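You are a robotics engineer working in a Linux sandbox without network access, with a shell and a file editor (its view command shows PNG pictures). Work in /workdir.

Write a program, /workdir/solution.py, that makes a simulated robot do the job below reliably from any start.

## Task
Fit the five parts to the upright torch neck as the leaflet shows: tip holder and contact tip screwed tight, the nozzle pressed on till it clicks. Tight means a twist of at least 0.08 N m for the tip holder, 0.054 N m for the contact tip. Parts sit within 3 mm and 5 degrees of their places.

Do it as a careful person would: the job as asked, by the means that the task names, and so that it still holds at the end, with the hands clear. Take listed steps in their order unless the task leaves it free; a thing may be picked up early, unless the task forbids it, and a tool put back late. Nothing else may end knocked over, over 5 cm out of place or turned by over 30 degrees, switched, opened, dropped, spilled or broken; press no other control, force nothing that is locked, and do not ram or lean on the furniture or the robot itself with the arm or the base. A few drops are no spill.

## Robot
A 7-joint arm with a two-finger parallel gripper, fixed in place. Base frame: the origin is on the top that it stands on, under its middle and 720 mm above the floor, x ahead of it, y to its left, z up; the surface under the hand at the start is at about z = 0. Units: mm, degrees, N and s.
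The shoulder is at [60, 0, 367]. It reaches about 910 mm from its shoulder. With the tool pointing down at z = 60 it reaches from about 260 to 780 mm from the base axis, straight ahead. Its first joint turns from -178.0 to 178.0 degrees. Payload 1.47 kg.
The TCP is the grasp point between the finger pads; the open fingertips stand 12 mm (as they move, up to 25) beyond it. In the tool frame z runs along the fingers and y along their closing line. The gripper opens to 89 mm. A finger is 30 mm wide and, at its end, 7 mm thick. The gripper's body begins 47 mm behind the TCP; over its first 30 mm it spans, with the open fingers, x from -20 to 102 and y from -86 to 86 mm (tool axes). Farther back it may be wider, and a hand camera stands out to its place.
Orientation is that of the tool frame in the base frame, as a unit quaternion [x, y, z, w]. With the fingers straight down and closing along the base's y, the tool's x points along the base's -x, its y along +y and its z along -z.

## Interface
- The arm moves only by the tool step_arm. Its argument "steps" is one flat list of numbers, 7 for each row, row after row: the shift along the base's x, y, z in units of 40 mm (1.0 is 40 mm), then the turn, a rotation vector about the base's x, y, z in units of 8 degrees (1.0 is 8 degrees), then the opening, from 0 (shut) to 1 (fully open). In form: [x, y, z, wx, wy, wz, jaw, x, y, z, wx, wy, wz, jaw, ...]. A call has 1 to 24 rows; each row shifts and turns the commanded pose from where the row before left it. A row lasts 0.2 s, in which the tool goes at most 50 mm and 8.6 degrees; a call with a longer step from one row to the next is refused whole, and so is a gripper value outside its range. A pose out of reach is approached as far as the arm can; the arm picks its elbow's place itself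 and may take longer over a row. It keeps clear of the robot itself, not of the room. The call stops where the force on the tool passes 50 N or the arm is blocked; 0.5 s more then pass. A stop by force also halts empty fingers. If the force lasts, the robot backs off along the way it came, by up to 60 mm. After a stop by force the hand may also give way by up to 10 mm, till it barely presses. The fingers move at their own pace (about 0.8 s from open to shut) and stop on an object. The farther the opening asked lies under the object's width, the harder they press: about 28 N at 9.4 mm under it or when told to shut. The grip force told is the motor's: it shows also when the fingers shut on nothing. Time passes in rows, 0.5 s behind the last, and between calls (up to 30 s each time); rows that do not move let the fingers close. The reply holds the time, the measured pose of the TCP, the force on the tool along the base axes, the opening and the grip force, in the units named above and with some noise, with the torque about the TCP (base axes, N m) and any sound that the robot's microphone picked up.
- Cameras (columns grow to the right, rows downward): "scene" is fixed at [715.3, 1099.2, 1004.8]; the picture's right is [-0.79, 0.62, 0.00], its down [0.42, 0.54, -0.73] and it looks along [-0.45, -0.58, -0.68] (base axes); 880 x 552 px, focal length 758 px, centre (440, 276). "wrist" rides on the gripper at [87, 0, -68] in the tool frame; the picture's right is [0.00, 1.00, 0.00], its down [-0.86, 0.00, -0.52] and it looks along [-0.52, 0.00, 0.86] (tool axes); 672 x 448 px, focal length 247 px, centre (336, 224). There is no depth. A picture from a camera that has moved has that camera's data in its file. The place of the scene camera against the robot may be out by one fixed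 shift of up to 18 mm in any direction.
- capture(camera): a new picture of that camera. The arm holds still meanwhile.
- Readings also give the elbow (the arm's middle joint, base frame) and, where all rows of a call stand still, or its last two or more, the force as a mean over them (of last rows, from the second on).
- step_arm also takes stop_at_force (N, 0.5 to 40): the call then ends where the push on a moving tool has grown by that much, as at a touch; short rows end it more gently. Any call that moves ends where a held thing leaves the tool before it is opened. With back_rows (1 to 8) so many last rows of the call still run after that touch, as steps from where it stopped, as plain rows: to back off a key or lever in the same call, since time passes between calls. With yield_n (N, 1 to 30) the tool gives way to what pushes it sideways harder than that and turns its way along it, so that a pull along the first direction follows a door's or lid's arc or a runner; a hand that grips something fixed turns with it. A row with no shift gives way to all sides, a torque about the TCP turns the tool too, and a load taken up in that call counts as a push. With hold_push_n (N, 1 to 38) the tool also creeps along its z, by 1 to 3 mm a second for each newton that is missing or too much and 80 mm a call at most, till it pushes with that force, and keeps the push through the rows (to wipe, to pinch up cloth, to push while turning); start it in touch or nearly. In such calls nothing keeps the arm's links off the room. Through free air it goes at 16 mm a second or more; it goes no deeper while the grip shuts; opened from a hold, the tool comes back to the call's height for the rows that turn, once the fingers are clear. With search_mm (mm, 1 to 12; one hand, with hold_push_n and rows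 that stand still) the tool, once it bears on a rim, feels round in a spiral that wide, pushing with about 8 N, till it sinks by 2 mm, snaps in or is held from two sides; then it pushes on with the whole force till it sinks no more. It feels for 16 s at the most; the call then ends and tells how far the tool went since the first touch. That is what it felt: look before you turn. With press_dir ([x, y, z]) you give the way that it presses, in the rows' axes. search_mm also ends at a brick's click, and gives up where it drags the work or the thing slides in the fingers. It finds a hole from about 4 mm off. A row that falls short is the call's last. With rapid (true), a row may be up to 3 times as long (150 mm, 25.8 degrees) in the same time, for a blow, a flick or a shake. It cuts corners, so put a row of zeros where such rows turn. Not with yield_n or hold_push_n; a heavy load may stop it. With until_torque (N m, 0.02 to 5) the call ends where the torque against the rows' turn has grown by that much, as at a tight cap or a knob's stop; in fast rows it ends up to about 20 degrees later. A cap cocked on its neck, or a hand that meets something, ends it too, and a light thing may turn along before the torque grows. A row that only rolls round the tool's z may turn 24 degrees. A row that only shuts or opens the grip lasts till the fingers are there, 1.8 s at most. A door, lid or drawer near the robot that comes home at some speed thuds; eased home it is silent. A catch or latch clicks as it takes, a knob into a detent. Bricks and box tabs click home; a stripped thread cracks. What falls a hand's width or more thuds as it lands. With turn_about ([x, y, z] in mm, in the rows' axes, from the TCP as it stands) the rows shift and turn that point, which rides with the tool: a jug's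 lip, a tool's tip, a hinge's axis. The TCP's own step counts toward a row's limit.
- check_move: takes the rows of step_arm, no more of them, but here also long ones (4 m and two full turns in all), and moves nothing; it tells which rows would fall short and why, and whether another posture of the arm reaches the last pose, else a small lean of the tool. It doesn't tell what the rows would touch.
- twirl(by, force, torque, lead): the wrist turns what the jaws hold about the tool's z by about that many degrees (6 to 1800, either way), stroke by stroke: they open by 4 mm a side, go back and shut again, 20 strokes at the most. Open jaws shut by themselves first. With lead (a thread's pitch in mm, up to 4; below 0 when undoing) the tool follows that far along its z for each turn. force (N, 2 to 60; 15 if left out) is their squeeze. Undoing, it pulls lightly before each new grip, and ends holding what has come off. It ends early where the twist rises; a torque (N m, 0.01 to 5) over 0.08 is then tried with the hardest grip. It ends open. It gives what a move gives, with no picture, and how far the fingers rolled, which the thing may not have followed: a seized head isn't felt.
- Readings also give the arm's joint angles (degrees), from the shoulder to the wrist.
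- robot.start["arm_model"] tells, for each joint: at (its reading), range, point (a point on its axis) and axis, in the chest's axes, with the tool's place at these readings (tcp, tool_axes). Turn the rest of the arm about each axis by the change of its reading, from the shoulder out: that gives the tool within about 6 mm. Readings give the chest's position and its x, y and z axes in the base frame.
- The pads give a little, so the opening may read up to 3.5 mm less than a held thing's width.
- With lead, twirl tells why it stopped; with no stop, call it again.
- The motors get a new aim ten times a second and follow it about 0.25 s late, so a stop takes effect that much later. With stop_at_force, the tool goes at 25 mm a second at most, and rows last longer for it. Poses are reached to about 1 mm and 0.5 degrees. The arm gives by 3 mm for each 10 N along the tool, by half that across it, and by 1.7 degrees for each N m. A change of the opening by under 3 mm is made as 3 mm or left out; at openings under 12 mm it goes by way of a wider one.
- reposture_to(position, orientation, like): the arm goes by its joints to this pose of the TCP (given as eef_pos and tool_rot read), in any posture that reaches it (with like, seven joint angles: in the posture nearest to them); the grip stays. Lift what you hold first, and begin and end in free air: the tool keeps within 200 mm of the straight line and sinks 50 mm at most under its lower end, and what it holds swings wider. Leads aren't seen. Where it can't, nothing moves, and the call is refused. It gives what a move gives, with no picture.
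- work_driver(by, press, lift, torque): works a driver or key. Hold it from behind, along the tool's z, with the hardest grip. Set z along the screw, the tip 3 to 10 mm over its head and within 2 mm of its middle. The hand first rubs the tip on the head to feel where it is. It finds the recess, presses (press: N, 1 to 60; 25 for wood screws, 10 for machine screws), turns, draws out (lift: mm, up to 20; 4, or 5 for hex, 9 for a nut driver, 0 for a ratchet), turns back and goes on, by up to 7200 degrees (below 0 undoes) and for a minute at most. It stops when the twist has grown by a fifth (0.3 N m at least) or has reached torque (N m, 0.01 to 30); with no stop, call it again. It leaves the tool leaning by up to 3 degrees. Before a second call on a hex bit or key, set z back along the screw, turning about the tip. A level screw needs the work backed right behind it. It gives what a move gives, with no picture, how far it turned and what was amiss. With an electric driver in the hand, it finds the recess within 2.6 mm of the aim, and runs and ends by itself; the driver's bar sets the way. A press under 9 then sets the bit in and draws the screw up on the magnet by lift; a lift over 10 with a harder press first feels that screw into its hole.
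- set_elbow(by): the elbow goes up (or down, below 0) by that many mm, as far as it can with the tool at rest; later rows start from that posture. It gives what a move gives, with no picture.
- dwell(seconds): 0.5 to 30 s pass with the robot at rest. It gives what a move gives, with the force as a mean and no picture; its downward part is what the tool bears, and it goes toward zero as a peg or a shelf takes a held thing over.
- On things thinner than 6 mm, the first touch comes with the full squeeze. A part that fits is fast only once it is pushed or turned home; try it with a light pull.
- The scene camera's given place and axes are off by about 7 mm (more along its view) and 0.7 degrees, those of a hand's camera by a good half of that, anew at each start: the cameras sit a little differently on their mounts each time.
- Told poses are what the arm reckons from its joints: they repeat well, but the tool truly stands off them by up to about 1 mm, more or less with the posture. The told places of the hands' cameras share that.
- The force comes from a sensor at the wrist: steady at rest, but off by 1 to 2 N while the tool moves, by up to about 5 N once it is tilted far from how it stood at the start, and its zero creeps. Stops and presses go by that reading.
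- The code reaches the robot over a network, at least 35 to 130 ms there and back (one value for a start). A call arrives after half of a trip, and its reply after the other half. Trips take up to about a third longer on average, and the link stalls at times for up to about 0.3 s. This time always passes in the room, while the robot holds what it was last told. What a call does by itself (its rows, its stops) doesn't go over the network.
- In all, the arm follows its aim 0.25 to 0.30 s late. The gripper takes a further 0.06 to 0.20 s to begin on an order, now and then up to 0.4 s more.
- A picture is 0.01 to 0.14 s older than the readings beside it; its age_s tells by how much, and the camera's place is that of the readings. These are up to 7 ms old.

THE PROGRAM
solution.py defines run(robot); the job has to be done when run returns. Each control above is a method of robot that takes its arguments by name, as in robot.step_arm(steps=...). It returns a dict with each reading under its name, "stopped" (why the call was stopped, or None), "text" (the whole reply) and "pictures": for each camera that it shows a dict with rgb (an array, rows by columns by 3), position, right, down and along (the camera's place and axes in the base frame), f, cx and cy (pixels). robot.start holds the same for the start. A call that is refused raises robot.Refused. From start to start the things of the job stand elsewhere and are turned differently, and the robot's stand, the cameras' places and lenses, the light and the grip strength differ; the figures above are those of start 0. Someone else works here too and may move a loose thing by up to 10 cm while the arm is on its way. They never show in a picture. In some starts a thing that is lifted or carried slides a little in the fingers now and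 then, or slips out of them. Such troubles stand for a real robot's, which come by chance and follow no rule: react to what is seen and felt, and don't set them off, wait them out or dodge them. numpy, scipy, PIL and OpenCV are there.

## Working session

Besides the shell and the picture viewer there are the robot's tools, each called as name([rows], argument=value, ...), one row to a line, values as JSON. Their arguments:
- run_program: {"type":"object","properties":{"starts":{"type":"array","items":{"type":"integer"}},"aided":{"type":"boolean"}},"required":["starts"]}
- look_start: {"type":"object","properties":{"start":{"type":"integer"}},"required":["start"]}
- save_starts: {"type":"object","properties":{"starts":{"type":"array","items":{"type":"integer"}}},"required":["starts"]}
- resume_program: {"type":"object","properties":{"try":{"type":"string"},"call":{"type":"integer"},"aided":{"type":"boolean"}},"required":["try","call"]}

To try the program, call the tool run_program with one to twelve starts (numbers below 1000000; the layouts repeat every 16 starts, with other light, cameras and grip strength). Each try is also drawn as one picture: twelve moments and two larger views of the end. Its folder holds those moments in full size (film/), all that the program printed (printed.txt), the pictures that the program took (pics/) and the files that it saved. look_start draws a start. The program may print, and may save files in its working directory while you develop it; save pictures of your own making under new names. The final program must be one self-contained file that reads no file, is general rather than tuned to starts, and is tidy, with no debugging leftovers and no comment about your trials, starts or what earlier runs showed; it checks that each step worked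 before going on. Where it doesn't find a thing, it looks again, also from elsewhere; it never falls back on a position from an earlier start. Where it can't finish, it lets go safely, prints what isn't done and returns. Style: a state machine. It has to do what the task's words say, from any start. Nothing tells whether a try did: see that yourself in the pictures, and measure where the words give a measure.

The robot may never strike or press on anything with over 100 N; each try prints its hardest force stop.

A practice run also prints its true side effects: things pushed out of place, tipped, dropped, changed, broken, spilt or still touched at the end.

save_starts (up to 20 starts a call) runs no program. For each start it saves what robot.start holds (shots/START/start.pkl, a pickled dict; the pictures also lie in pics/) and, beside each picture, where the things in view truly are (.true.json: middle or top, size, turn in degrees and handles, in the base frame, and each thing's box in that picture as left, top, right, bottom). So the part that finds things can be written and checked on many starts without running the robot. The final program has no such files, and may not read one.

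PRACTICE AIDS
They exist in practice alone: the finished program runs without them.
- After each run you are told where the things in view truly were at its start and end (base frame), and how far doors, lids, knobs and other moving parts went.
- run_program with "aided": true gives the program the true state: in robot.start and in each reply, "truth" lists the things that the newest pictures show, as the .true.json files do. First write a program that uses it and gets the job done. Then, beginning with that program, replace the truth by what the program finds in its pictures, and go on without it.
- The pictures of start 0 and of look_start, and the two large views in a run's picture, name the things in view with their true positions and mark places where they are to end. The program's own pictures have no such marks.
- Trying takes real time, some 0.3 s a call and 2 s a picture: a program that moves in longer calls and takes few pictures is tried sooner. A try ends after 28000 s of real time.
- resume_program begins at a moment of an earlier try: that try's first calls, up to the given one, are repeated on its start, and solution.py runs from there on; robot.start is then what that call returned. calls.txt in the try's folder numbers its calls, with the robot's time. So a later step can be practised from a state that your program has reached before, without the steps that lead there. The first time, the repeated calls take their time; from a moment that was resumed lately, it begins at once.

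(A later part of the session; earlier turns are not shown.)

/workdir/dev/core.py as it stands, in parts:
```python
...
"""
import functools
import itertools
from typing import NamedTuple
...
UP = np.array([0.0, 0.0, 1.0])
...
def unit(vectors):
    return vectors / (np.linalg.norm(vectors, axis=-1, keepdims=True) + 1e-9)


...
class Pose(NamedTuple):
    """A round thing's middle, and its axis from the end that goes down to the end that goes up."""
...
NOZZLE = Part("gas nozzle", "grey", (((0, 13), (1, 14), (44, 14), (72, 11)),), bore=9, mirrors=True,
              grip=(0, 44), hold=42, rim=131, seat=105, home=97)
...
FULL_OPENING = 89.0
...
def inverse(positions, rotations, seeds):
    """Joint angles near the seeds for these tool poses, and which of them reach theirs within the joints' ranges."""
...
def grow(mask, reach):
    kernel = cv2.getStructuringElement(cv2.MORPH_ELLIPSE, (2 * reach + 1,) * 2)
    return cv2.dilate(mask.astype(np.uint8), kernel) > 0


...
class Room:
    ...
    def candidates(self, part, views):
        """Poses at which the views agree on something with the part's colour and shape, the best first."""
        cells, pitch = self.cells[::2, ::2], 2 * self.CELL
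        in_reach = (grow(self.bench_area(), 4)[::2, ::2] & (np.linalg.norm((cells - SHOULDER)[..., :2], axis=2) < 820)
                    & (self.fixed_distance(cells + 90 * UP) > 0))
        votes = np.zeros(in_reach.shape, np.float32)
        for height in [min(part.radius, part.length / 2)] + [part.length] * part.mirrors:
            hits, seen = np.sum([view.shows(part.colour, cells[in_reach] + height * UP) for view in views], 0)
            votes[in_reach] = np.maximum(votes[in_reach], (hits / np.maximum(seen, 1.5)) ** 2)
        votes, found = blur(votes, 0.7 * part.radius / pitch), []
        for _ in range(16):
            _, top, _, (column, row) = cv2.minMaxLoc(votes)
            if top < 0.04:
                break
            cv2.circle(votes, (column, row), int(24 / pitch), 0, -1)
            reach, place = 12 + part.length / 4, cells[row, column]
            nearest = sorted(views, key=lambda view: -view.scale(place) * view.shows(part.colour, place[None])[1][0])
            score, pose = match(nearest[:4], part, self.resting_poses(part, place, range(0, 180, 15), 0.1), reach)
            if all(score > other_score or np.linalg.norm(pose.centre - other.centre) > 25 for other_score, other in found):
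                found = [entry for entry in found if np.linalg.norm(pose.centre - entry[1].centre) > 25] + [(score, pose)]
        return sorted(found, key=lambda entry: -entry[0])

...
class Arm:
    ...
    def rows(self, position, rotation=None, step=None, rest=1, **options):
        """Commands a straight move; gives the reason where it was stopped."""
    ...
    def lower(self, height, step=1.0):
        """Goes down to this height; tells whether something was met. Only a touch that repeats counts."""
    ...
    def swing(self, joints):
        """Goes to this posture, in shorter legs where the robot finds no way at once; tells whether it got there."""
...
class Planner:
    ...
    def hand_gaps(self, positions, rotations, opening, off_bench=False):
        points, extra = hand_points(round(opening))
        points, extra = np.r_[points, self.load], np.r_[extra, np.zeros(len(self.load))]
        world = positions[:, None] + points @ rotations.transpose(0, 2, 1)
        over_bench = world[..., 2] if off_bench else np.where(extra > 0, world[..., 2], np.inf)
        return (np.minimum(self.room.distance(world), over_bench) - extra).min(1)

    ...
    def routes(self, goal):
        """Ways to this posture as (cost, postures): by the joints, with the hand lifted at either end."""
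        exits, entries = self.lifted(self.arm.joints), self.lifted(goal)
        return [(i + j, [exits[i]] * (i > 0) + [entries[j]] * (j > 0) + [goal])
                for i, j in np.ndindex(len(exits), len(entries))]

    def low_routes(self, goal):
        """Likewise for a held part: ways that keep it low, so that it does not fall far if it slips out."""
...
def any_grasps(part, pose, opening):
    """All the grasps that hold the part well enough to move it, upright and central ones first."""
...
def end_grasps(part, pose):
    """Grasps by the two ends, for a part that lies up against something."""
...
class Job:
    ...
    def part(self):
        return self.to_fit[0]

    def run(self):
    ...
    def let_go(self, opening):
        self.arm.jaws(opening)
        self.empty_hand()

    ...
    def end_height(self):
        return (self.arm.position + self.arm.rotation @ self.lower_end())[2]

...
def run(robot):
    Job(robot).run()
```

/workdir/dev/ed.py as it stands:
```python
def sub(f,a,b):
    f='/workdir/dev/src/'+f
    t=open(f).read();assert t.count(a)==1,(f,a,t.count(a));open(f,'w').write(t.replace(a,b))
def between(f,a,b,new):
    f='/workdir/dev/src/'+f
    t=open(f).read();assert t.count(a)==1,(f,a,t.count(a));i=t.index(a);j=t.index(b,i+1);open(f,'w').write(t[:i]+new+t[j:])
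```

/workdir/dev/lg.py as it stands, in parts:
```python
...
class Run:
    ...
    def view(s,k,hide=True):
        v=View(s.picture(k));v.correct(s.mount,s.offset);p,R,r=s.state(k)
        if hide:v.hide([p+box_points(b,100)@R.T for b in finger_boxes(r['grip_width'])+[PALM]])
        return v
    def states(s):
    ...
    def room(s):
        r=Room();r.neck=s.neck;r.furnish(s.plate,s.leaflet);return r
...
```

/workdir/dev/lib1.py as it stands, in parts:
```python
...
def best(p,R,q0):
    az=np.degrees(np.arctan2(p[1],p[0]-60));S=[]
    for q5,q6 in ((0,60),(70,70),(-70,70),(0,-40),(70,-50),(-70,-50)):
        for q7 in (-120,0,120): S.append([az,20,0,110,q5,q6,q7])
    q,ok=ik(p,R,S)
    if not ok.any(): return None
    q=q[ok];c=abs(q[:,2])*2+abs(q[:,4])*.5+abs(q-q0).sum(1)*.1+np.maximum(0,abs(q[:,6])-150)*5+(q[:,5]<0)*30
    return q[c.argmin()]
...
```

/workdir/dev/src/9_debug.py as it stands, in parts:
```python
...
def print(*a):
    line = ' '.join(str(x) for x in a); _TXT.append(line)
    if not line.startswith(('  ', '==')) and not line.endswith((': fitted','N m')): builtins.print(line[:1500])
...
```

```bash
cd /workdir; sed -n 1,330p dev/src/5_job.py
```

```text
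# ---------------------------------------------------------------- the job

class Job:
    """The state machine: each state does one step, checks it and returns the next state."""
    LOOK_OPENING = 60.0
    SETBACKS_PER_PART = 16
    MOVES_PER_PART = 20
    SEARCHES_IN_A_ROW = 6

    def __init__(self, robot):
        self.robot = robot
        self.arm, self.room = Arm(robot), Room()
        self.planner = Planner(self.arm, self.room)
        self.mount, self.offset = np.zeros(6), np.zeros(3)
        self.calibrated = self.at_torch = False
        self.to_fit = list(PARTS)
        self.setbacks = self.moves = self.searches = 0
        self.pose = self.held = self.held_width = None
        self.leads = []

    @property
    def part(self):
        return self.to_fit[0]

    def run(self):
        state = self.find_torch
        while state:
            try:
                state = state()
            except (Setback, self.robot.Refused) as setback:
                print(f"{self.part.name}: {setback}")
                self.setbacks += 1
                if isinstance(setback, Snag):
                    self.planner.shunned.append(self.planner.last_posture)
                state = self.recover if self.setbacks <= self.SETBACKS_PER_PART else self.give_up

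    # ------------------------------------------------------------ looking

    def look(self):
        """A wrist picture in which the hand is masked."""
        view = View(self.robot.capture(camera="wrist")["pictures"]["wrist"])
        view.correct(self.mount, self.offset)
        view.hide([self.arm.position + box_points(box, 100) @ self.arm.rotation.T
                   for box in finger_boxes(self.arm.width) + [PALM]])
        return view

    def look_at_bench(self):
        view = self.look()
        view.hide(self.room.fixed_solids() + self.room.torch_solids())
        self.room.carve(view)
        return view

    def tour(self, centre, height, back, twist=0):
        """Takes the camera to four sides of a place in turn."""
        self.arm.jaws(self.LOOK_OPENING)
        toward = heading_of(SHOULDER - centre)
        for offset in np.array([-135, -45, 45, 135]) * (1 if self.arm.joints[6] > 0 else -1) + twist:
            heading = toward + offset
            options = [(up / 20, at_height(centre, height + up) - back * level(heading), tool(heading))
                       for up in (0, 50, 100)]
            reach = self.planner.choose(options, self.LOOK_OPENING, approach=0, need=22)
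            if reach:
                self.planner.travel(reach)
                yield self.look()

    def viewpoint(self, pose, earlier):
        """A reach from which the camera has a close, free view of the pose, unlike that in the earlier views."""
        options = []
        for heading, height, ahead in itertools.product(range(0, 360, 20), (0, 40, 90, 160), (0, 45, 90, -40)):
            position = at_height(pose.centre, max(80, 2 * pose.centre[2] + 45) + height) + ahead * level(heading)
            options.append((height / 10 + abs(ahead) / 15, position, tool(heading)))
        cameras = np.array([position + rotation @ CAMERA_PLACE for _, position, rotation in options])
        sight = self.room.distance(np.linspace(cameras, pose.centre + 0.35 * (cameras - pose.centre), 8)).min(0)
        extras = np.maximum(25 - sight, 0)
        for view in earlier:
            apart = np.degrees(np.arccos(unit(cameras - pose.centre) @ unit(view.place - pose.centre)))
            extras += np.maximum(38 - apart, 0) * (1.0 if view is earlier[-1] else 0.3)
        options = [(cost + extra, *rest) for (cost, *rest), extra in zip(options, extras)]
        return self.planner.choose(options, self.LOOK_OPENING, approach=0, need=15)

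    # ------------------------------------------------------------ states: getting to know the place

    def find_torch(self):
        for way in (None, 0, 55, -55):
            if way is not None:
                position = at_height(SHOULDER + 450 * level(way), 380)
                reach = self.planner.choose([(0, position, tool(way + 180))], FULL_OPENING, approach=0, need=20)
                if reach is None:
                    continue
                self.planner.travel(reach)
            for camera in ("scene", "wrist"):
                score, place = spot_neck(View(self.robot.capture(camera=camera)["pictures"][camera]))
                if score > 0.5:
                    self.room.neck = place
                    return self.measure_room
        raise Setback("the torch neck is not to be seen")

    def measure_room(self):
        room, twist = self.room, (0, 20, -20)[self.setbacks % 3]
        high = list(self.tour(room.neck, 335, 60, twist))
        places = [place for score, place in map(spot_neck, high) if score > 0.4]
        if len(places) < 2:
            raise Setback("the torch neck is not where it seemed to be")
        room.neck = np.median(places, 0)
        self.place_furniture(high, [])
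        low, offsets = [], []
        for view in self.tour(room.neck, 165, 0, twist):
            low.append(view)
            offsets.append(view.told_place - self.arm.position - self.arm.rotation @ CAMERA_PLACE)
        if len(low) < 4:
            raise Setback("the torch neck cannot be seen from all sides")
        self.offset = np.mean(offsets, 0) * [1, 1, 0]
        self.mount = calibrate(high + low, room.neck, self.offset)
        _, neck = match(low, NECK, [NECK.standing(room.neck, NECK.home)], 10)
        neck, misfit = refine(low, NECK, neck, [[3, 0, 0, 0, 0, 0], [0, 3, 0, 0, 0, 0], [0, 0, 1, 0, 0, 0]])
        if misfit > 0.7:
            raise Setback("the torch neck's outline does not fit")
        room.neck = at_height(neck.centre, 0)
        self.place_furniture(high, low)
        self.calibrated = True
        return self.search

    def place_furniture(self, high, low):
        leaflet = fit_leaflet(high, self.room.neck)
        if leaflet is None:
            raise Setback("the leaflet is not to be seen")
        self.room.furnish(fit_plate(high + low, self.room.neck), leaflet)

    def search(self):
        """Maps the bench afresh and lists where the part may be; each failure widens the search."""
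        room = self.room
        if self.searches == self.SEARCHES_IN_A_ROW:
            return self.give_up
        room.filled = None
        views = list(self.tour(room.neck, 250, 50, twist=(0, 25, -25)[self.searches % 3]))
        if self.searches > 1:
            way = heading_of(room.neck - SHOULDER) + (90, -90, 0, 180)[(self.searches - 2) % 4]
            views += self.tour(room.neck + 170 * level(way), 300, 0)
        room.forget_loose_things()
        for view in views:
            view.hide(room.fixed_solids() + room.torch_solids())
            view.hide_expanses()
            room.carve(view)
        self.searches += 1
        self.leads = [pose for score, pose in room.candidates(self.part, views)[:self.searches] if score > 0.35]
        return self.inspect

    def inspect(self):
        """Looks closely at the next lead from two sides, or more if need be, to learn just how the part lies."""
        if not self.leads:
            print(f"{self.part.name}: not found")
            return self.search
        pose, views = self.leads.pop(0), []
        self.arm.jaws(self.LOOK_OPENING)
        while len(views) < 4:
            reach = self.viewpoint(pose, views)
            if reach is None:
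                break
            self.planner.travel(reach)
            views.append(self.look_at_bench())
            score, pose, sureness = self.room.identify(views[-3:], self.part, pose.centre, 25)
            if score < 0.45:
                break
            if len(views) > 1 and score > 0.65 - 0.03 * len(views) and (sureness >= 1 or len(views) == 4):
                self.pose, self.leads, self.searches = pose, [], 0
                self.room.leave_out(self.part, pose)
                return self.take
        return self.inspect

    # ------------------------------------------------------------ states: getting the part upright in the hand

    def take(self):
        """Takes the part to fit it if it stands, else to stand it up, else to move it to where there is room."""
        part, pose, planner = self.part, self.pose, self.planner
        self.moves += 1
        if self.moves > self.MOVES_PER_PART:
            return self.give_up
        width = 2 * part.radius
        if not self.room.touches_plate(part, pose):
            grasps = top_grasps(part, pose) if pose.upright else roll_over_grasps(part, pose)
            approach = 70 if part is NOZZLE and not pose.lying else 45
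            for play in (18, 12):
                reach = planner.choose(grasps, width + play, approach, need=3, limit=25)
                if reach:
                    self.grasp(reach, width)
                    return self.carry_to_torch if pose.upright else self.roll_over
        for play, need in ((16, 4), (12, 2.5), (7, 1.5), (7, 0)):
            ways = [(any_grasps(part, pose, width + play), width)] + [(end_grasps(part, pose), part.length)] * int(pose.lying)
            for grasps, span in ways:
                reach = planner.choose(grasps, span + play, approach=50, need=need, limit=np.inf if need < 2 else 20)
                if reach:
                    self.grasp(reach, span)
                    return self.move_aside
        raise Setback("there is no way to take hold of it")

    def grasp(self, reach, span):
        """Takes a last look from over the part, goes down to it, shuts the fingers and lifts it."""
        arm, part, room = self.arm, self.part, self.room
        self.planner.travel(reach)
        arm.jaws(reach.opening)
        views, was = [self.look_at_bench()], self.pose
        turns = (0, -4, 4, -8, 8) if was.lying else (0,)
        score, pose = match(views, part, [Pose(was.centre, turn(angle * UP) @ was.axis) for angle in turns], 14)
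        if score < 0.4:
            raise Setback("it is no longer where it was")
        pose, _ = room.fit(views, part, pose)
        swivel = turn((heading_of(pose.axis) - heading_of(was.axis)) * was.lying * UP)
        position = at_height(pose.centre + swivel @ (reach.position - was.centre), reach.position[2])
        rotation = swivel @ reach.rotation
        before, after = self.planner.hand_gaps(np.array([reach.position, position]), np.array([reach.rotation, rotation]),
                                               reach.opening)
        if after < min(0.5, before - 1.5):
            raise Setback("it has shifted toward something else")

        arm.line(position + reach.approach * UP, rotation)
        blocked = arm.lower(position[2] + 7, step=2.5) or arm.lower(position[2] - 2 * pose.lying, step=0.8)
        if blocked and arm.position[2] > position[2] + 2.5:
            raise Snag("the fingers met something on the way down")
        if blocked:
            arm.rise(0.5 + fingertip(span) - fingertip(reach.opening))
        if not self.shut_on(span):
            raise Snag(f"the fingers shut to {arm.width} mm, which is not its width")
        self.hold(pose)
        arm.rise(reach.approach)
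        self.check_grip()

    def shut_on(self, span):
        self.arm.jaws(0.0)
        return -3.5 < self.arm.width - span < 2

    def hold(self, pose):
        self.held, self.held_width = in_hand(pose, self.arm.position, self.arm.rotation), self.arm.width
        self.planner.load = self.held_points()

    def held_points(self):
        return np.concatenate(self.part.solids(self.held, 8))

    def empty_hand(self):
        self.held, self.planner.load = None, np.empty((0, 3))

    def check_grip(self):
        if not self.arm.gripping:
            raise Setback("it slipped out of the fingers")
        if abs(self.arm.width - self.held_width) > Arm.WIDTH_PLAY:
            raise Setback("it has shifted in the fingers")

    def free_places(self):
        """Places on the bench with room round them, and a cost for each."""
        room = self.room
        inland = cv2.distanceTransform(room.bench_area().view(np.uint8), cv2.DIST_L2, 5)[::14, ::14] * room.CELL
        places = room.cells[::14, ::14][inland > 70]
        gaps, headroom = room.distance(places + 3 * UP), room.distance(places + 160 * UP)
        out = np.linalg.norm((places - SHOULDER)[:, :2], axis=1)
        costs = (np.linalg.norm((places - self.arm.position)[:, :2], axis=1) / 60 + np.maximum(75 - gaps, 0) / 5
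                 + np.maximum(130 - headroom, 0) / 10 + np.maximum(220 - inland[inland > 70], 0) / 15
                 + np.maximum(abs(out - 490) - 70, 0) / 15)
        return [(cost, place) for cost, place, fit in zip(costs, places, (gaps > 30) & (out > 330) & (out < 680)) if fit]

    def resting_position(self, place, rotation):
        """Where the TCP is when the held part, its middle over the place, touches the bench."""
        return at_height(place - rotation @ self.held.centre, -(self.held_points() @ rotation[2]).min())

    def roll_over(self):
        options = []
        for cost, place in self.free_places():
            toward = round(heading_of(SHOULDER - place))
            for offset in (-45, 45, -60, 60, -30, 30):
                rotation = tool(toward + offset, ROLL_OVER_TILTS[1])
                options.append((cost, self.resting_position(place, rotation), rotation))
        return self.set_down(options)

    def move_aside(self):
        """Sets the part down flat or on end, much as it was taken, but turned so that it is easy to roll over."""
        axis = self.arm.aim_rotation @ self.held.axis
        square = unit(axis * ([1, 1, 0] if abs(axis[2]) < 0.7 else UP))
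        options, levelled = [], turn(np.degrees(np.cross(axis, square))) @ self.arm.aim_rotation
        for cost, place in self.free_places():
            for angle in range(0, 360, 30):
                rotation = turn(angle * UP) @ levelled
                facing = (rotation @ self.held.axis) @ unit((place - SHOULDER) * [1, 1, 0])
                options.append((cost + 4 * (1 - facing), self.resting_position(place, rotation), rotation))
        return self.set_down(options)

    def set_down(self, options):
        """Takes the part to the best of these places and lowers it till it bears, however it sits in the fingers."""
        arm = self.arm
        approach = 45 + (self.held_points() @ arm.rotation[2]).min() - (self.planner.load @ arm.rotation[2]).min()
        reach = self.planner.choose(options, min(arm.width + 16, FULL_OPENING), approach, need=6)
        if reach is None:
            raise Setback("there is no place to set it down")
        self.planner.travel(reach)
        self.check_grip()
        if not (arm.lower(reach.position[2] + 8, step=2.5) or arm.lower(reach.position[2] - 25, step=0.6)):
            raise Setback("it did not meet the bench")
        self.leads = [in_room(self.held, reach.position, arm.rotation)]
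        self.let_go(max(reach.opening, min(2 * self.part.radius + 16, arm.width + 24)))
        arm.rise(45 + self.part.length / 2)
        return self.inspect

    def let_go(self, opening):
        self.arm.jaws(opening)
        self.empty_hand()

    # ------------------------------------------------------------ states: fitting the part

    def over_torch(self, rotation, height):
        """The TCP's position that puts the held part's lower end on the torch's axis at this height."""
        return at_height(self.room.neck, height) - rotation @ self.lower_end()

    def lower_end(self):
        return self.held.centre - self.part.length / 2 * self.held.axis

    def end_height(self):
        return (self.arm.position + self.arm.rotation @ self.lower_end())[2]

    def go_over_torch(self, position_for):
        toward = round(heading_of(SHOULDER - self.room.neck))
        rotations = [(abs(offset) / 30, tool(toward + offset)) for offset in range(-90, 91, 30)]
        options = [(cost, position_for(rotation), rotation) for cost, rotation in rotations]
        reach = self.planner.choose(options, 2 * self.part.radius, approach=15, need=3)
        if reach is None:
            raise Setback("the hand cannot get over the torch")
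        self.planner.travel(reach)
        if self.arm.lower(reach.position[2], step=3):
            raise Setback("the torch was met higher up than it should be")

    def look_at_hold(self, slides):
        """Sees how far the part has slid in the fingers; tells whether it could be made out."""
        pose = measure_slide(self.look(), self.part, in_room(self.held, self.arm.position, self.arm.rotation), slides)
        if pose:
```

```bash
cd /workdir; sed -n 331,800p dev/src/5_job.py; cat dev/src/9_debug.py
```

```text
            self.hold(pose)
        return pose is not None

    def carry_to_torch(self):
        self.at_torch = True
        self.go_over_torch(lambda rotation: self.over_torch(rotation, self.room.torch_top + 14))
        return self.slip_on

    def slip_on(self):
        """Lowers the part onto the torch, feeling for the way in where it meets a rim."""
        arm, part = self.arm, self.part
        rotation, clear = tool(arm.heading), self.room.torch_top + 14
        for width in (3.0, 5.0, 7.0):
            arm.line(at_height(arm.aim, self.over_torch(rotation, clear)[2]))
            self.check_grip()
            self.look_at_hold(range(-6, 7, 2))
            arm.line(self.over_torch(rotation, clear - 2), rotation)
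            arm.lower(self.over_torch(rotation, part.rim + 3)[2], step=2.5)
            goal = part.entered if part is NOZZLE else part.seat + min(5, 0.4 * (part.rim - part.seat))
            last_height = np.inf
            while True:
                arm.lower(self.over_torch(rotation, part.seat - 7)[2], step=0.8)
                self.check_grip()
                height = self.end_height()
                if height < goal:
                    return self.fasten
                if height > last_height - 1.5:
                    break
                arm.feel_for_hole(width)
                goal, last_height = part.entered if part.pitch else goal, height
        raise Setback("it does not go onto the torch")

    def fasten(self):
        return self.screw if self.part.pitch else self.press if self.part is NOZZLE else self.release

    def back_off(self):
        """Opens the fingers and lifts them clear of the part on the torch."""
        top = max(self.room.torch_top, self.part.seat + self.part.length)
        self.let_go(2 * self.part.radius + 16)
        self.arm.line(at_height(self.arm.aim, top + fingertip(0) + 14))
        self.arm.line(at_height(self.room.neck, top + fingertip(0) + 14))

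    def seen_in_place(self):
        """Whether the part, which only has to rest on the torch, is seen there from above."""
        part = self.part
        self.arm.jaws(self.LOOK_OPENING)
        view, pose = self.look(), part.standing(self.room.neck, part.home)
        side = np.concatenate([part.circle(pose, height, part.radius) for height in np.linspace(*part.grip, 7)[1:-1]])
        facing = unit((side - pose.centre) * [1, 1, 0]) @ unit((view.place - pose.centre) * [1, 1, 0]) > 0.6
        return view.share("white" if part is RING else part.colour, side[facing]) > 0.6

    def release(self):
        self.back_off()
        if not self.seen_in_place():
            raise Setback("it is not to be seen in its place")
        return self.next_part

    def screw(self):
        """Starts the thread, centres the hand on the torch, and turns on until the part is tight."""
        arm, part = self.arm, self.part
        self.empty_hand()
        goal, enough, twist = 1.55 * part.twist, 1.25 * part.twist, 0.0
        arm.twirl(by=150, force=20, torque=goal, lead=part.pitch)
        arm.line(at_height(self.room.neck, part.seat + part.hold - 0.5), tool(arm.heading))
        for _ in range(4):
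            if arm.twirl(by=1440, force=20, torque=goal, lead=part.pitch):
                twist = arm.tighten(goal)
            if twist >= enough:
                break
        self.back_off()
        if twist < enough:
            raise Setback(f"it did not come tight ({twist:.3f} N m)")
        print(f"{part.name}: tightened with {twist:.3f} N m")
        return self.check_height

    def press(self):
        """Pushes the nozzle on till it clicks, with the palm on its top; grips at right angles set it straight."""
        arm, part, neck = self.arm, self.part, self.room.neck
        self.empty_hand()
        home = part.home + part.length - PALM_DEPTH
        headings = (arm.heading + 90 * np.sign(arm.joints[6] + 0.01), arm.heading)
        arm.line(at_height(neck, arm.aim[2]), tool(arm.heading))
        arm.lower(arm.aim[2] - 25, step=0.8)
        for heading, limit in zip(itertools.cycle(headings), (10, 33, 33, 44, 44, 44)):
            was_home = arm.clicked
            arm.jaws(2 * part.radius + 10)
            arm.line(at_height(neck, arm.aim[2] + 2), tool(heading))
            arm.lower(home - 3, step=1.2)
            if not self.shut_on(2 * part.radius) or arm.position[2] > home + part.entered - part.home:
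                raise Setback("it is not on the torch")
            arm.push(neck, 8 if was_home else limit, home - 4)
            if was_home:
                break
        self.back_off()
        if not arm.clicked:
            raise Setback("it did not click")
        return self.check_height

    def check_height(self):
        """Feels for the top of the fastened part with the shut fingers."""
        arm, top = self.arm, self.part.home + self.part.length
        arm.jaws(0.0)
        arm.lower(top + fingertip(0) - 5, step=0.8)
        proud = arm.position[2] - fingertip(0) - top
        arm.rise(15)
        if abs(proud) > 2.3:
            raise Setback(f"it sits {proud:.1f} mm off its place")
        return self.next_part

    def next_part(self):
        part = self.to_fit.pop(0)
        print(f"{part.name}: fitted")
        self.room.torch_top = max(self.room.torch_top, part.home + part.length)
        self.setbacks = self.moves = self.searches = 0
        self.at_torch = self.arm.clicked = False
        return self.search if self.to_fit else self.finish

    # ------------------------------------------------------------ states: trouble and the end

    def recover(self):
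        """Gets the hand into free air, then puts down what it holds or goes after the part again."""
        arm, part = self.arm, self.part
        arm.rows(arm.position, rest=2)
        near_torch = self.calibrated and np.linalg.norm((arm.position - self.room.neck)[:2]) < 40
        try_torch, self.at_torch = near_torch and self.at_torch, False
        if arm.gripping and (self.held is None or try_torch and part is NOZZLE and self.end_height() < part.entered):
            arm.jaws(min(arm.width + 12, FULL_OPENING))
        if not self.calibrated:
            return self.find_torch
        sag = 0.0
        if arm.gripping:
            sag = 0.75 * part.length if abs(arm.width - self.held_width) > Arm.WIDTH_PLAY else 10.0
            self.planner.load = np.r_[self.held_points(), self.held_points() - sag * arm.rotation[2]]
            self.held_width = arm.width
        else:
            self.empty_hand()
        arm.rows(at_height(arm.aim, max(arm.aim[2], (part.clear if near_torch else 90) + sag)))
        return self.move_aside if self.held else self.retake if try_torch else self.search

    def retake(self):
        """Feels whether the part is on the torch after all, and if so goes on from there."""
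        arm, part = self.arm, self.part
        self.go_over_torch(lambda _: at_height(self.room.neck, part.clear))
        if part.seat == part.home and self.seen_in_place():
            return self.next_part
        arm.jaws(2 * part.radius + 24)
        lowest = part.home + part.length - PALM_DEPTH - 2 if part is NOZZLE else part.seat + part.hold
        if arm.lower(lowest, step=2.0) != (part is NOZZLE) or not self.shut_on(2 * part.radius):
            self.back_off()
            return self.search
        self.at_torch = True
        if part is NOZZLE:
            self.hold(part.standing(self.room.neck, arm.position[2] + PALM_DEPTH - part.length))
        else:
            self.hold(part.standing(self.room.neck, part.seat))
            if not self.look_at_hold(np.arange(part.home - 2, part.rim + 6, 2) - part.seat):
                self.hold(part.standing(self.room.neck, part.rim))
        return self.fasten if self.end_height() < (part.entered if part is NOZZLE else part.seat + 1.2) else self.slip_on

    def give_up(self):
        """Sets down what is held, clear of the torch."""
        arm = self.arm
        if arm.gripping:
            if np.linalg.norm((arm.position - self.room.neck)[:2]) < 110:
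                arm.rows(at_height(arm.aim, max(arm.aim[2], self.part.clear)))
                arm.rows(at_height(self.room.neck - 130 * self.room.wall[0], arm.aim[2]))
            arm.lower(10, step=2.5)
            self.let_go(min(arm.width + 16, FULL_OPENING))
        print("Not done: " + ", ".join(part.name for part in self.to_fit))
        return self.finish

    def finish(self):
        self.arm.rows(at_height(self.arm.aim, max(self.arm.aim[2], 300)))
        if not self.to_fit:
            print("All five parts are fitted.")


def run(robot):
    Job(robot).run()


# ======== development hooks ========
import pickle, time, sys, traceback
np.set_printoptions(precision=2, suppress=True, linewidth=220)
_LOG = []; _TXT = []; _OWN = []
import builtins
def print(*a):
    line = ' '.join(str(x) for x in a); _TXT.append(line)
    if not line.startswith(('  ', '==')) and not line.endswith((': fitted','N m')): builtins.print(line[:1500])
_STD = ('t','eef_pos','tool_rot','ft_force','moment','grip_width','grip_force','joint angles','elbow','chest position','chest axes',"joints allow a turn about the tool's z of",'mean force')
class _Rec:
    def __init__(s, robot):
        s._r = robot; s.Refused = robot.Refused; s.start = robot.start; s.n = 0; s.truth = {}; s.npic = 0
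        s._t(robot.start); _LOG.append(('start', {}, dict(robot.start, pictures=None)))
    def _t(s, r):
        t = r.get('truth')
        if isinstance(t, dict): t = t.get('things', [])
        for x in t or []:
            if isinstance(x, dict) and 'name' in x: s.truth[x['name']] = x
    def __getattr__(s, name):
        def f(**k):
            s.n += 1
            try: r = getattr(s._r, name)(**k)
            except s.Refused as e:
                _LOG.append((name, k, e if False else ('refused', str(e)))); print(f'   [{s.n}] REFUSED', name, e, np.round(k.get('like', 0))); raise
            s._t(r); rr = dict(r)
            if rr.get('pictures'):
                rr['pictures'] = {c: dict(p, rgb=None) for c, p in rr['pictures'].items()}
            _LOG.append((name, k, rr))
            if name == 'capture':
                s.npic += 1; print(f'   [{s.n}] picture {s.npic}')
            else:
                extra = [x[:70] for x in r['text'].split('\n') if x.split(':')[0] not in _STD and 'force on the tool changed by as much' not in x]
                opt = {a: b for a, b in k.items() if a not in ('steps', 'position', 'orientation', 'like', 'stop_at_force')}
                print(f"   [{s.n}] {name[:4]}{'G' if 'stop_at_force' in k else ''} t{r['t']} {r['eef_pos']} F{r['ft_force']} M{r['moment'][2]} w{r['grip_width']} q{np.round(r['joint angles']).astype(int).tolist()}".replace(', ', ','),
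                      ('like' + str(np.round(k['like']).astype(int).tolist()).replace(' ', '')) if 'like' in k else '', opt or '', 'TOUCH' if 'as much as was asked' in (r['stopped'] or '') else '', extra or '')
            return r
        return f
def _fmt(x):
    if isinstance(x, Pose): return f'P({x.centre} az{heading_of(x.axis):.1f} el{np.degrees(np.arcsin(np.clip(x.axis[2],-1,1))):.1f})'
    if isinstance(x, Reach): return f'Reach({x.position} z{x.rotation[:,2]} o{x.opening:.0f} q{np.round(x.joints)})'
    if isinstance(x, (tuple, list)): return '(' + ' '.join(_fmt(y) for y in x) + ')'
    if isinstance(x, (float, np.floating)): return f'{x:.2f}'
    return str(x)
def _trace(owner, name, pre=False):
    fn = owner[name] if isinstance(owner, dict) else getattr(owner, name)
    def g(*a, **k):
        if pre:
            j = a[0]; tr = j.robot.truth.get(j.to_fit[0].name) if j.to_fit else None
            print('==', name, j.to_fit[0].name if j.to_fit else '', 'held', _fmt(j.held), 'truth', tr and (tr['centre'], tr['tilt']))
        t = time.process_time(); r = fn(*a, **k)
        if not pre: print('  ', name, _fmt(r), f'{time.process_time()-t:.1f}s')
        return r
    if isinstance(owner, dict): owner[name] = g
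    else: setattr(owner, name, g)
for _n in ('calibrate', 'refine', 'fit_plate', 'fit_leaflet', 'band_contrast', 'measure_slide'): _trace(globals(), _n)
for _n in ('candidates', 'identify'): _trace(Room, _n)
_trace(Planner, 'choose'); _trace(View, 'share') if False else None
for _n in [n for n in ('find_torch','measure_room','search','inspect','take','roll_over','move_aside','carry_to_torch','slip_on','release','screw','press','next_part','retake','recover','give_up','finish','check_height') if hasattr(Job, n)]: _trace(Job, _n, True)
def run(robot):
    rec = _Rec(robot); job = Job(rec)
    try: job.run()
    except Exception: print('CRASH', traceback.format_exc())
    finally:
        if getattr(robot, 'replay', False) is not True: pickle.dump(_LOG, open('log.pkl', 'wb'))
    print('  END', job.room.neck, job.mount, job.offset, 'cpu', round(time.process_time()), 'left', [p.name for p in job.to_fit])

    open('debug.txt', 'w').write('\n'.join(_TXT) + '\n')
```

```bash
cd /workdir/dev; cat ed.py; awk 'length>120 {print FILENAME":"FNR": "$0}' src/[1-5]*.py
```

```text
def sub(f,a,b):
    f='/workdir/dev/src/'+f
    t=open(f).read();assert t.count(a)==1,(f,a,t.count(a));open(f,'w').write(t.replace(a,b))
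def between(f,a,b,new):
    f='/workdir/dev/src/'+f
    t=open(f).read();assert t.count(a)==1,(f,a,t.count(a));i=t.index(a);j=t.index(b,i+1);open(f,'w').write(t[:i]+new+t[j:])
src/2_vision.py:194:     """Slides the part over the bench, up to `reach` from each pose; gives the score and pose that suit all views best."""
src/2_vision.py:304:     _, _, stats, middles = cv2.connectedComponentsWithStats(grow(view.colours["brass"] * view.seen > 0.5, 1).view(np.uint8))
src/3_room.py:137:             if all(score > other_score or np.linalg.norm(pose.centre - other.centre) > 25 for other_score, other in found):
src/3_room.py:138:                 found = [entry for entry in found if np.linalg.norm(pose.centre - entry[1].centre) > 25] + [(score, pose)]
src/4_arm.py:35:         rows[:len(positions), :6] = np.c_[np.diff(np.r_[[self.aim], positions], axis=0) / 40, spins.as_rotvec(degrees=True) / 8]
src/4_arm.py:92:             return abs(joints - self.joints).max() > 25 and self.swing((joints + self.joints) / 2) and self.swing(joints)
src/4_arm.py:224:             lifted, reached = inverse(position + up * UP + np.outer((0, 0.4, 1), inset), np.array([rotation] * 3), [joints] * 3)
src/4_arm.py:266:             for cost, route in sorted((self.low_routes if loaded else self.routes)(reach.joints), key=lambda way: way[0]):
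src/4_arm.py:293:     return Pose((pose.centre - position) @ rotation * [1, 0, 1], unit(axis * ([0, 1, 0] if abs(axis[1]) > 0.7 else [1, 0, 1])))
src/5_job.py:188:             ways = [(any_grasps(part, pose, width + play), width)] + [(end_grasps(part, pose), part.length)] * int(pose.lying)
src/5_job.py:210:         before, after = self.planner.hand_gaps(np.array([reach.position, position]), np.array([reach.rotation, rotation]),
src/5_job.py:257:         return [(cost, place) for cost, place, fit in zip(costs, places, (gaps > 30) & (out > 330) & (out < 680)) if fit]
src/5_job.py:488:         return self.fasten if self.end_height() < (part.entered if part is NOZZLE else part.seat + 1.2) else self.slip_on
```

```bash
cd /workdir/dev; cp -r src src_ctx6; python - <<'EOF'
from ed import *
sub('1_base.py','import functools\n','import contextlib\nimport functools\n')
sub('2_vision.py','"""Slides the part over the bench, up to `reach` from each pose; gives the score and pose that suit all views best."""',
    '"""Slides the part up to `reach` from each pose; gives the score and pose that suit all views best."""')
sub('2_vision.py','''    _, _, stats, middles = cv2.connectedComponentsWithStats(grow(view.colours["brass"] * view.seen > 0.5, 1).view(np.uint8))
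''','''    brass = grow(view.colours["brass"] * view.seen > 0.5, 1)
    _, _, stats, middles = cv2.connectedComponentsWithStats(brass.view(np.uint8))
''')
between('3_room.py','            if all(score > other_score or','        return sorted(found','''            near = [np.linalg.norm(pose.centre - other.centre) <= 25 for _, other in found]
            if all(score > rival for rival, _ in itertools.compress(found, near)):
                found = [entry for entry, is_near in zip(found, near) if not is_near] + [(score, pose)]
''')
sub('4_arm.py','''        rows[:len(positions), :6] = np.c_[np.diff(np.r_[[self.aim], positions], axis=0) / 40, spins.as_rotvec(degrees=True) / 8]
''','''        rows[:len(positions), :3] = np.diff(np.r_[[self.aim], positions], axis=0) / 40
        rows[:len(positions), 3:6] = spins.as_rotvec(degrees=True) / 8
''')
sub('4_arm.py','''            return abs(joints - self.joints).max() > 25 and self.swing((joints + self.joints) / 2) and self.swing(joints)
''','''            halfway = (joints + self.joints) / 2
            return abs(joints - self.joints).max() > 25 and self.swing(halfway) and self.swing(joints)
''')
sub('4_arm.py','''            lifted, reached = inverse(position + up * UP + np.outer((0, 0.4, 1), inset), np.array([rotation] * 3), [joints] * 3)
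''','''            positions = position + up * UP + np.outer((0, 0.4, 1), inset)
            lifted, reached = inverse(positions, np.array([rotation] * 3), [joints] * 3)
''')
sub('4_arm.py','''            for cost, route in sorted((self.low_routes if loaded else self.routes)(reach.joints), key=lambda way: way[0]):
''','''            routes = self.low_routes(reach.joints) if loaded else self.routes(reach.joints)
            for cost, route in sorted(routes, key=lambda way: way[0]):
''')
sub('4_arm.py','''    return Pose((pose.centre - position) @ rotation * [1, 0, 1], unit(axis * ([0, 1, 0] if abs(axis[1]) > 0.7 else [1, 0, 1])))
''','''    kept = [0, 1, 0] if abs(axis[1]) > 0.7 else [1, 0, 1]
    return Pose((pose.centre - position) @ rotation * [1, 0, 1], unit(axis * kept))
''')
sub('5_job.py','''            ways = [(any_grasps(part, pose, width + play), width)] + [(end_grasps(part, pose), part.length)] * int(pose.lying)
''','''            ways = [(any_grasps(part, pose, width + play), width)]
            if pose.lying:
                ways.append((end_grasps(part, pose), part.length))
''')
sub('5_job.py','''        before, after = self.planner.hand_gaps(np.array([reach.position, position]), np.array([reach.rotation, rotation]),
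                                               reach.opening)
''','''        before, after = self.planner.hand_gaps(np.array([reach.position, position]),
                                               np.array([reach.rotation, rotation]), reach.opening)
''')
sub('5_job.py','''        return [(cost, place) for cost, place, fit in zip(costs, places, (gaps > 30) & (out > 330) & (out < 680)) if fit]
''','''        fit = (gaps > 30) & (out > 330) & (out < 680)
        return list(zip(costs[fit], places[fit]))
''')
sub('5_job.py','''        return self.fasten if self.end_height() < (part.entered if part is NOZZLE else part.seat + 1.2) else self.slip_on
''','''        seated = self.end_height() < (part.entered if part is NOZZLE else part.seat + 1.2)
        return self.fasten if seated else self.slip_on
''')
sub('5_job.py','''            arm.lower(10, step=2.5)
''','''            with contextlib.suppress(Setback):
                arm.lower(10, step=2.5)
''')
between('5_job.py','    def run(self):','    # ------------------------------------------------------------ looking','''    def run(self):
        """Steps through the states. A refused move, or a picture that defeats the fitting, is a setback too."""
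        state = self.find_torch
        while state:
            try:
                state = state()
            except (Setback, self.robot.Refused, ValueError, cv2.error) as setback:
                if state in (self.give_up, self.finish):
                    print(f"The hand could not be taken clear: {setback}")
                    return
                print(f"{self.part.name}: {setback}")
                self.setbacks += 1
                if isinstance(setback, Snag):
                    self.planner.shunned.append(self.planner.last_posture)
                state = self.recover if self.setbacks <= self.SETBACKS_PER_PART else self.give_up

''')
sub('5_job.py','''        arm = self.arm
        if arm.gripping:
            if np.linalg.norm((arm.position - self.room.neck)[:2]) < 110:''','''        arm = self.arm
        print("Not done: " + ", ".join(part.name for part in self.to_fit))
        if arm.gripping:
            if np.linalg.norm((arm.position - self.room.neck)[:2]) < 110:''')
sub('5_job.py','''            self.let_go(min(arm.width + 16, FULL_OPENING))
        print("Not done: " + ", ".join(part.name for part in self.to_fit))
''','''            self.let_go(min(arm.width + 16, FULL_OPENING))
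''')
sub('5_job.py','''"""Sets down what is held, clear of the torch."""''','''"""Tells what is left, and sets down what is held, clear of the torch."""''')
# name the steps in press
sub('5_job.py','''        for heading, limit in zip(itertools.cycle(headings), (10, 33, 33, 44, 44, 44)):''','''        for heading, limit in zip(itertools.cycle(headings), self.PRESS_FORCES):''')
sub('5_job.py','''        for width in (3.0, 5.0, 7.0):
''','''        for width in self.SPIRAL_WIDTHS:
''')
sub('5_job.py','''    SEARCHES_IN_A_ROW = 6
''','''    SEARCHES_IN_A_ROW = 6
    SPIRAL_WIDTHS = (3.0, 5.0, 7.0)             # for each attempt to feel a part onto the torch
    PRESS_FORCES = (10, 33, 33, 44, 44, 44)     # the most for each push on the nozzle
''')
EOF
awk 'length>120 {print FILENAME":"FNR": "$0}' src/[1-5]*.py; sh build.sh; python -m pyflakes core.py 2>&1 | head
```

```text
1772 solution.py
python3.13: No module named pyflakes
```

run_program(starts=[24,25,26,27,28,29,30,31])

```text
start 24: the program ran to its end; ended at 877 s after 560 calls; force stops 0; side effects: none; picture: runs/040_start24/film.png
truly, at the start (base frame, mm): insulating ring middle [115.0, 392.0, 6.0], turned 114.0 degrees; gas diffuser middle [278.0, 354.0, 10.0], turned -128.0 degrees; tip holder middle [211.0, 317.0, 8.0], turned -161.0 degrees; contact tip middle [162.0, 475.0, 6.0], turned 140.0 degrees; gas nozzle middle [240.0, 730.0, 14.0], turned -139.0 degrees; leaflet middle [-70.0, 542.0, 133.0], turned 103.0 degrees
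truly, at the end (base frame, mm): insulating ring middle [252.0, 465.0, 91.0], turned 170.0 degrees; gas diffuser middle [253.0, 465.0, 121.0], turned -123.0 degrees; tip holder middle [252.0, 465.0, 125.0], turned 5.0 degrees; contact tip middle [248.0, 646.0, 18.0], turned 37.0 degrees; gas nozzle middle [240.0, 730.0, 14.0], turned -139.0 degrees; leaflet middle [-70.0, 542.0, 133.0], turned 103.0 degrees
tip holder: it slipped out of the fingers
tip holder: it slipped out of the fingers
tip holder: it slipped out of the fingers
contact tip: it slipped out of the fingers
contact tip: not found
contact tip: not found
contact tip: not found
contact tip: not found
contact tip: not found
contact tip: not found
Not done: contact tip, gas nozzle

start 25: the program ran to its end; ended at 1090 s after 606 calls; force stops 0; side effects: none; picture: runs/040_start25/film.png
truly, at the start (base frame, mm): insulating ring middle [375.0, 226.0, 6.0], turned -82.0 degrees; gas diffuser middle [204.0, 331.0, 10.0], turned 113.0 degrees; tip holder middle [314.0, 332.0, 8.0], turned -76.0 degrees; contact tip middle [433.0, 587.0, 6.0], turned -93.0 degrees; gas nozzle middle [332.0, 472.0, 14.0], turned -57.0 degrees; leaflet middle [44.0, 372.0, 133.0], turned 111.0 degrees
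truly, at the end (base frame, mm): insulating ring middle [252.0, 415.0, 91.0], turned -40.0 degrees; contact tip middle [252.0, 415.0, 149.0], turned -52.0 degrees; gas nozzle middle [252.0, 415.0, 133.0], turned 94.0 degrees; leaflet middle [44.0, 372.0, 133.0], turned 111.0 degrees
insulating ring: it slipped out of the fingers
tip holder: it slipped out of the fingers
tip holder: it slipped out of the fingers
tip holder: it slipped out of the fingers
gas nozzle: it slipped out of the fingers
All five parts are fitted.

start 26: the program ran to its end; ended at 842 s after 430 calls; force stops 0; side effects: none; picture: runs/040_start26/film.png
truly, at the start (base frame, mm): insulating ring middle [320.0, 103.0, 6.0], turned 60.0 degrees; gas diffuser middle [323.0, 268.0, 10.0], turned 30.0 degrees; tip holder middle [443.0, 288.0, 8.0], turned -149.0 degrees; contact tip middle [539.0, 108.0, 6.0], turned 56.0 degrees; gas nozzle middle [733.0, 169.0, 14.0], turned -19.0 degrees
truly, at the end (base frame, mm): insulating ring middle [485.0, 202.0, 91.0], turned 33.0 degrees; contact tip middle [485.0, 202.0, 149.0], turned 142.0 degrees; gas nozzle middle [485.0, 202.0, 133.0], turned 159.0 degrees; leaflet middle [518.0, -106.0, 133.0], turned -176.0 degrees
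All five parts are fitted.

start 27: the program ran to its end; ended at 847 s after 433 calls; force stops 0; side effects: none; picture: runs/040_start27/film.png
truly, at the start (base frame, mm): insulating ring middle [222.0, 392.0, 6.0], turned -142.0 degrees; gas diffuser middle [431.0, 263.0, 10.0], turned -161.0 degrees; tip holder middle [469.0, 423.0, 8.0], turned -47.0 degrees; contact tip middle [396.0, 216.0, 6.0], turned -167.0 degrees; gas nozzle middle [415.0, 335.0, 14.0], turned -136.0 degrees
truly, at the end (base frame, mm): insulating ring middle [342.0, 345.0, 91.0], turned -156.0 degrees; contact tip middle [341.0, 344.0, 149.0], turned 170.0 degrees; gas nozzle middle [341.0, 345.0, 133.0], turned -176.0 degrees; leaflet middle [448.0, 51.0, 133.0], turned -143.0 degrees
All five parts are fitted.

start 28: the program ran to its end; ended at 1376 s after 741 calls; force stops 0; side effects: none; picture: runs/040_start28/film.png
truly, at the start (base frame, mm): insulating ring middle [481.0, -312.0, 6.0], turned -145.0 degrees; gas diffuser middle [702.0, -216.0, 10.0], turned -109.0 degrees; tip holder middle [377.0, 61.0, 8.0], turned 91.0 degrees; contact tip middle [379.0, -141.0, 6.0], turned 160.0 degrees; gas nozzle middle [382.0, -255.0, 14.0], turned 129.0 degrees
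truly, at the end (base frame, mm): insulating ring middle [486.0, -200.0, 91.0], turned -103.0 degrees; contact tip middle [486.0, -200.0, 149.0], turned 48.0 degrees; gas nozzle middle [486.0, -200.0, 133.0], turned 102.0 degrees; leaflet middle [219.0, -391.0, 133.0], turned 130.0 degrees
tip holder: it slipped out of the fingers
tip holder: it slipped out of the fingers
tip holder: it slipped out of the fingers
contact tip: it slipped out of the fingers
contact tip: it slipped out of the fingers
contact tip: it slipped out of the fingers
contact tip: it has shifted in the fingers
All five parts are fitted.

start 29: the program ran to its end; ended at 812 s after 410 calls; force stops 0; side effects: none; picture: runs/040_start29/film.png
truly, at the start (base frame, mm): insulating ring middle [520.0, -296.0, 6.0], turned -125.0 degrees; gas diffuser middle [592.0, -340.0, 10.0], turned -79.0 degrees; tip holder middle [339.0, -348.0, 8.0], turned 30.0 degrees; contact tip middle [383.0, -129.0, 6.0], turned 109.0 degrees; gas nozzle middle [658.0, -232.0, 14.0], turned 12.0 degrees
truly, at the end (base frame, mm): insulating ring middle [485.0, -198.0, 91.0], turned -116.0 degrees; contact tip middle [485.0, -198.0, 149.0], turned 93.0 degrees; gas nozzle middle [485.0, -198.0, 133.0], turned 94.0 degrees; leaflet middle [564.0, -519.0, 133.0], turned -178.0 degrees
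All five parts are fitted.

start 30: the program ran to its end; ended at 830 s after 405 calls; force stops 0; side effects: none; picture: runs/040_start30/film.png
truly, at the start (base frame, mm): insulating ring middle [442.0, 135.0, 6.0], turned -155.0 degrees; gas diffuser middle [267.0, 91.0, 10.0], turned -57.0 degrees; tip holder middle [509.0, 407.0, 8.0], turned -26.0 degrees; contact tip middle [623.0, 98.0, 6.0], turned -17.0 degrees; gas nozzle middle [429.0, 322.0, 14.0], turned 26.0 degrees
truly, at the end (base frame, mm): insulating ring middle [436.0, 221.0, 91.0], turned -69.0 degrees; contact tip middle [436.0, 221.0, 149.0], turned -92.0 degrees; gas nozzle middle [436.0, 221.0, 133.0], turned -92.0 degrees; leaflet middle [244.0, 495.0, 133.0], turned 45.0 degrees
All five parts are fitted.

start 31: the program ran to its end; ended at 1554 s after 998 calls; force stops 0; side effects: none; picture: runs/040_start31/film.png
truly, at the start (base frame, mm): insulating ring middle [487.0, 132.0, 6.0], turned -110.0 degrees; gas diffuser middle [589.0, 217.0, 10.0], turned 89.0 degrees; tip holder middle [352.0, 401.0, 8.0], turned 35.0 degrees; contact tip middle [422.0, 163.0, 6.0], turned 112.0 degrees; gas nozzle middle [537.0, 217.0, 14.0], turned -86.0 degrees; leaflet middle [386.0, -58.0, 133.0], turned -164.0 degrees
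truly, at the end (base frame, mm): insulating ring middle [435.0, 252.0, 91.0], turned -100.0 degrees; gas diffuser middle [435.0, 253.0, 121.0], turned 116.0 degrees; tip holder middle [435.0, 252.0, 125.0], turned 20.0 degrees; contact tip middle [416.0, 306.0, 6.0], turned -68.0 degrees; gas nozzle middle [537.0, 217.0, 14.0], turned -86.0 degrees; leaflet middle [386.0, -58.0, 133.0], turned -164.0 degrees
tip holder: it has shifted in the fingers
tip holder: it slipped out of the fingers
tip holder: it slipped out of the fingers
contact tip: it slipped out of the fingers
contact tip: it slipped out of the fingers
contact tip: it slipped out of the fingers
contact tip: the fingers met something on the way down
contact tip: the fingers met something on the way down
contact tip: the fingers met something on the way down
contact tip: the fingers met something on the way down
contact tip: the fingers met something on the way down
contact tip: the fingers met something on the way down
contact tip: the fingers met something on the way down
contact tip: the fingers met something on the way down
contact tip: the fingers met something on the way down
contact tip: the fingers met something on the way down
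contact tip: the fingers met something on the way down
contact tip: the fingers met something on the way down
contact tip: the fingers met something on the way down
contact tip: the fingers met something on the way down
Not done: contact tip, gas nozzle
```

```bash
cd /workdir/runs/040_start24; ls; ls pics | tail -3; grep -n "contact tip" debug.txt | head -40
```

```text
calls.txt
debug.txt
film
film.png
log.pkl
pics
printed.txt
solution.py
606_wrist.png
609_wrist.json
609_wrist.png
543:== search contact tip held None truth None
561:== inspect contact tip held None truth None
578:== take contact tip held None truth None
594:== roll_over contact tip held P([ 0.65  0.   23.66] az-0.0 el-18.0) truth None
600:contact tip: it slipped out of the fingers
601:== recover contact tip held P([ 0.65  0.   23.66] az-0.0 el-18.0) truth None
604:== search contact tip held None truth None
625:== inspect contact tip held None truth None
654:== inspect contact tip held None truth None
655:contact tip: not found
656:== search contact tip held None truth None
674:== inspect contact tip held None truth None
703:== inspect contact tip held None truth None
704:contact tip: not found
705:== search contact tip held None truth None
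739:== inspect contact tip held None truth None
761:== inspect contact tip held None truth None
762:contact tip: not found
763:== search contact tip held None truth None
797:== inspect contact tip held None truth None
826:== inspect contact tip held None truth None
827:contact tip: not found
828:== search contact tip held None truth None
862:== inspect contact tip held None truth None
884:== inspect contact tip held None truth None
885:contact tip: not found
886:== search contact tip held None truth None
920:== inspect contact tip held None truth None
949:== inspect contact tip held None truth None
950:contact tip: not found
951:== search contact tip held None truth None
952:== give_up contact tip held None truth None
953:Not done: contact tip, gas nozzle
954:== finish contact tip held None truth None
956:  END [251.   464.98   0.  ] [-0.94  0.46 -3.07  0.26 -0.11 -0.07] [ 0.52 -1.85 -0.  ] cpu 34 left ['contact tip', 'gas nozzle']
```

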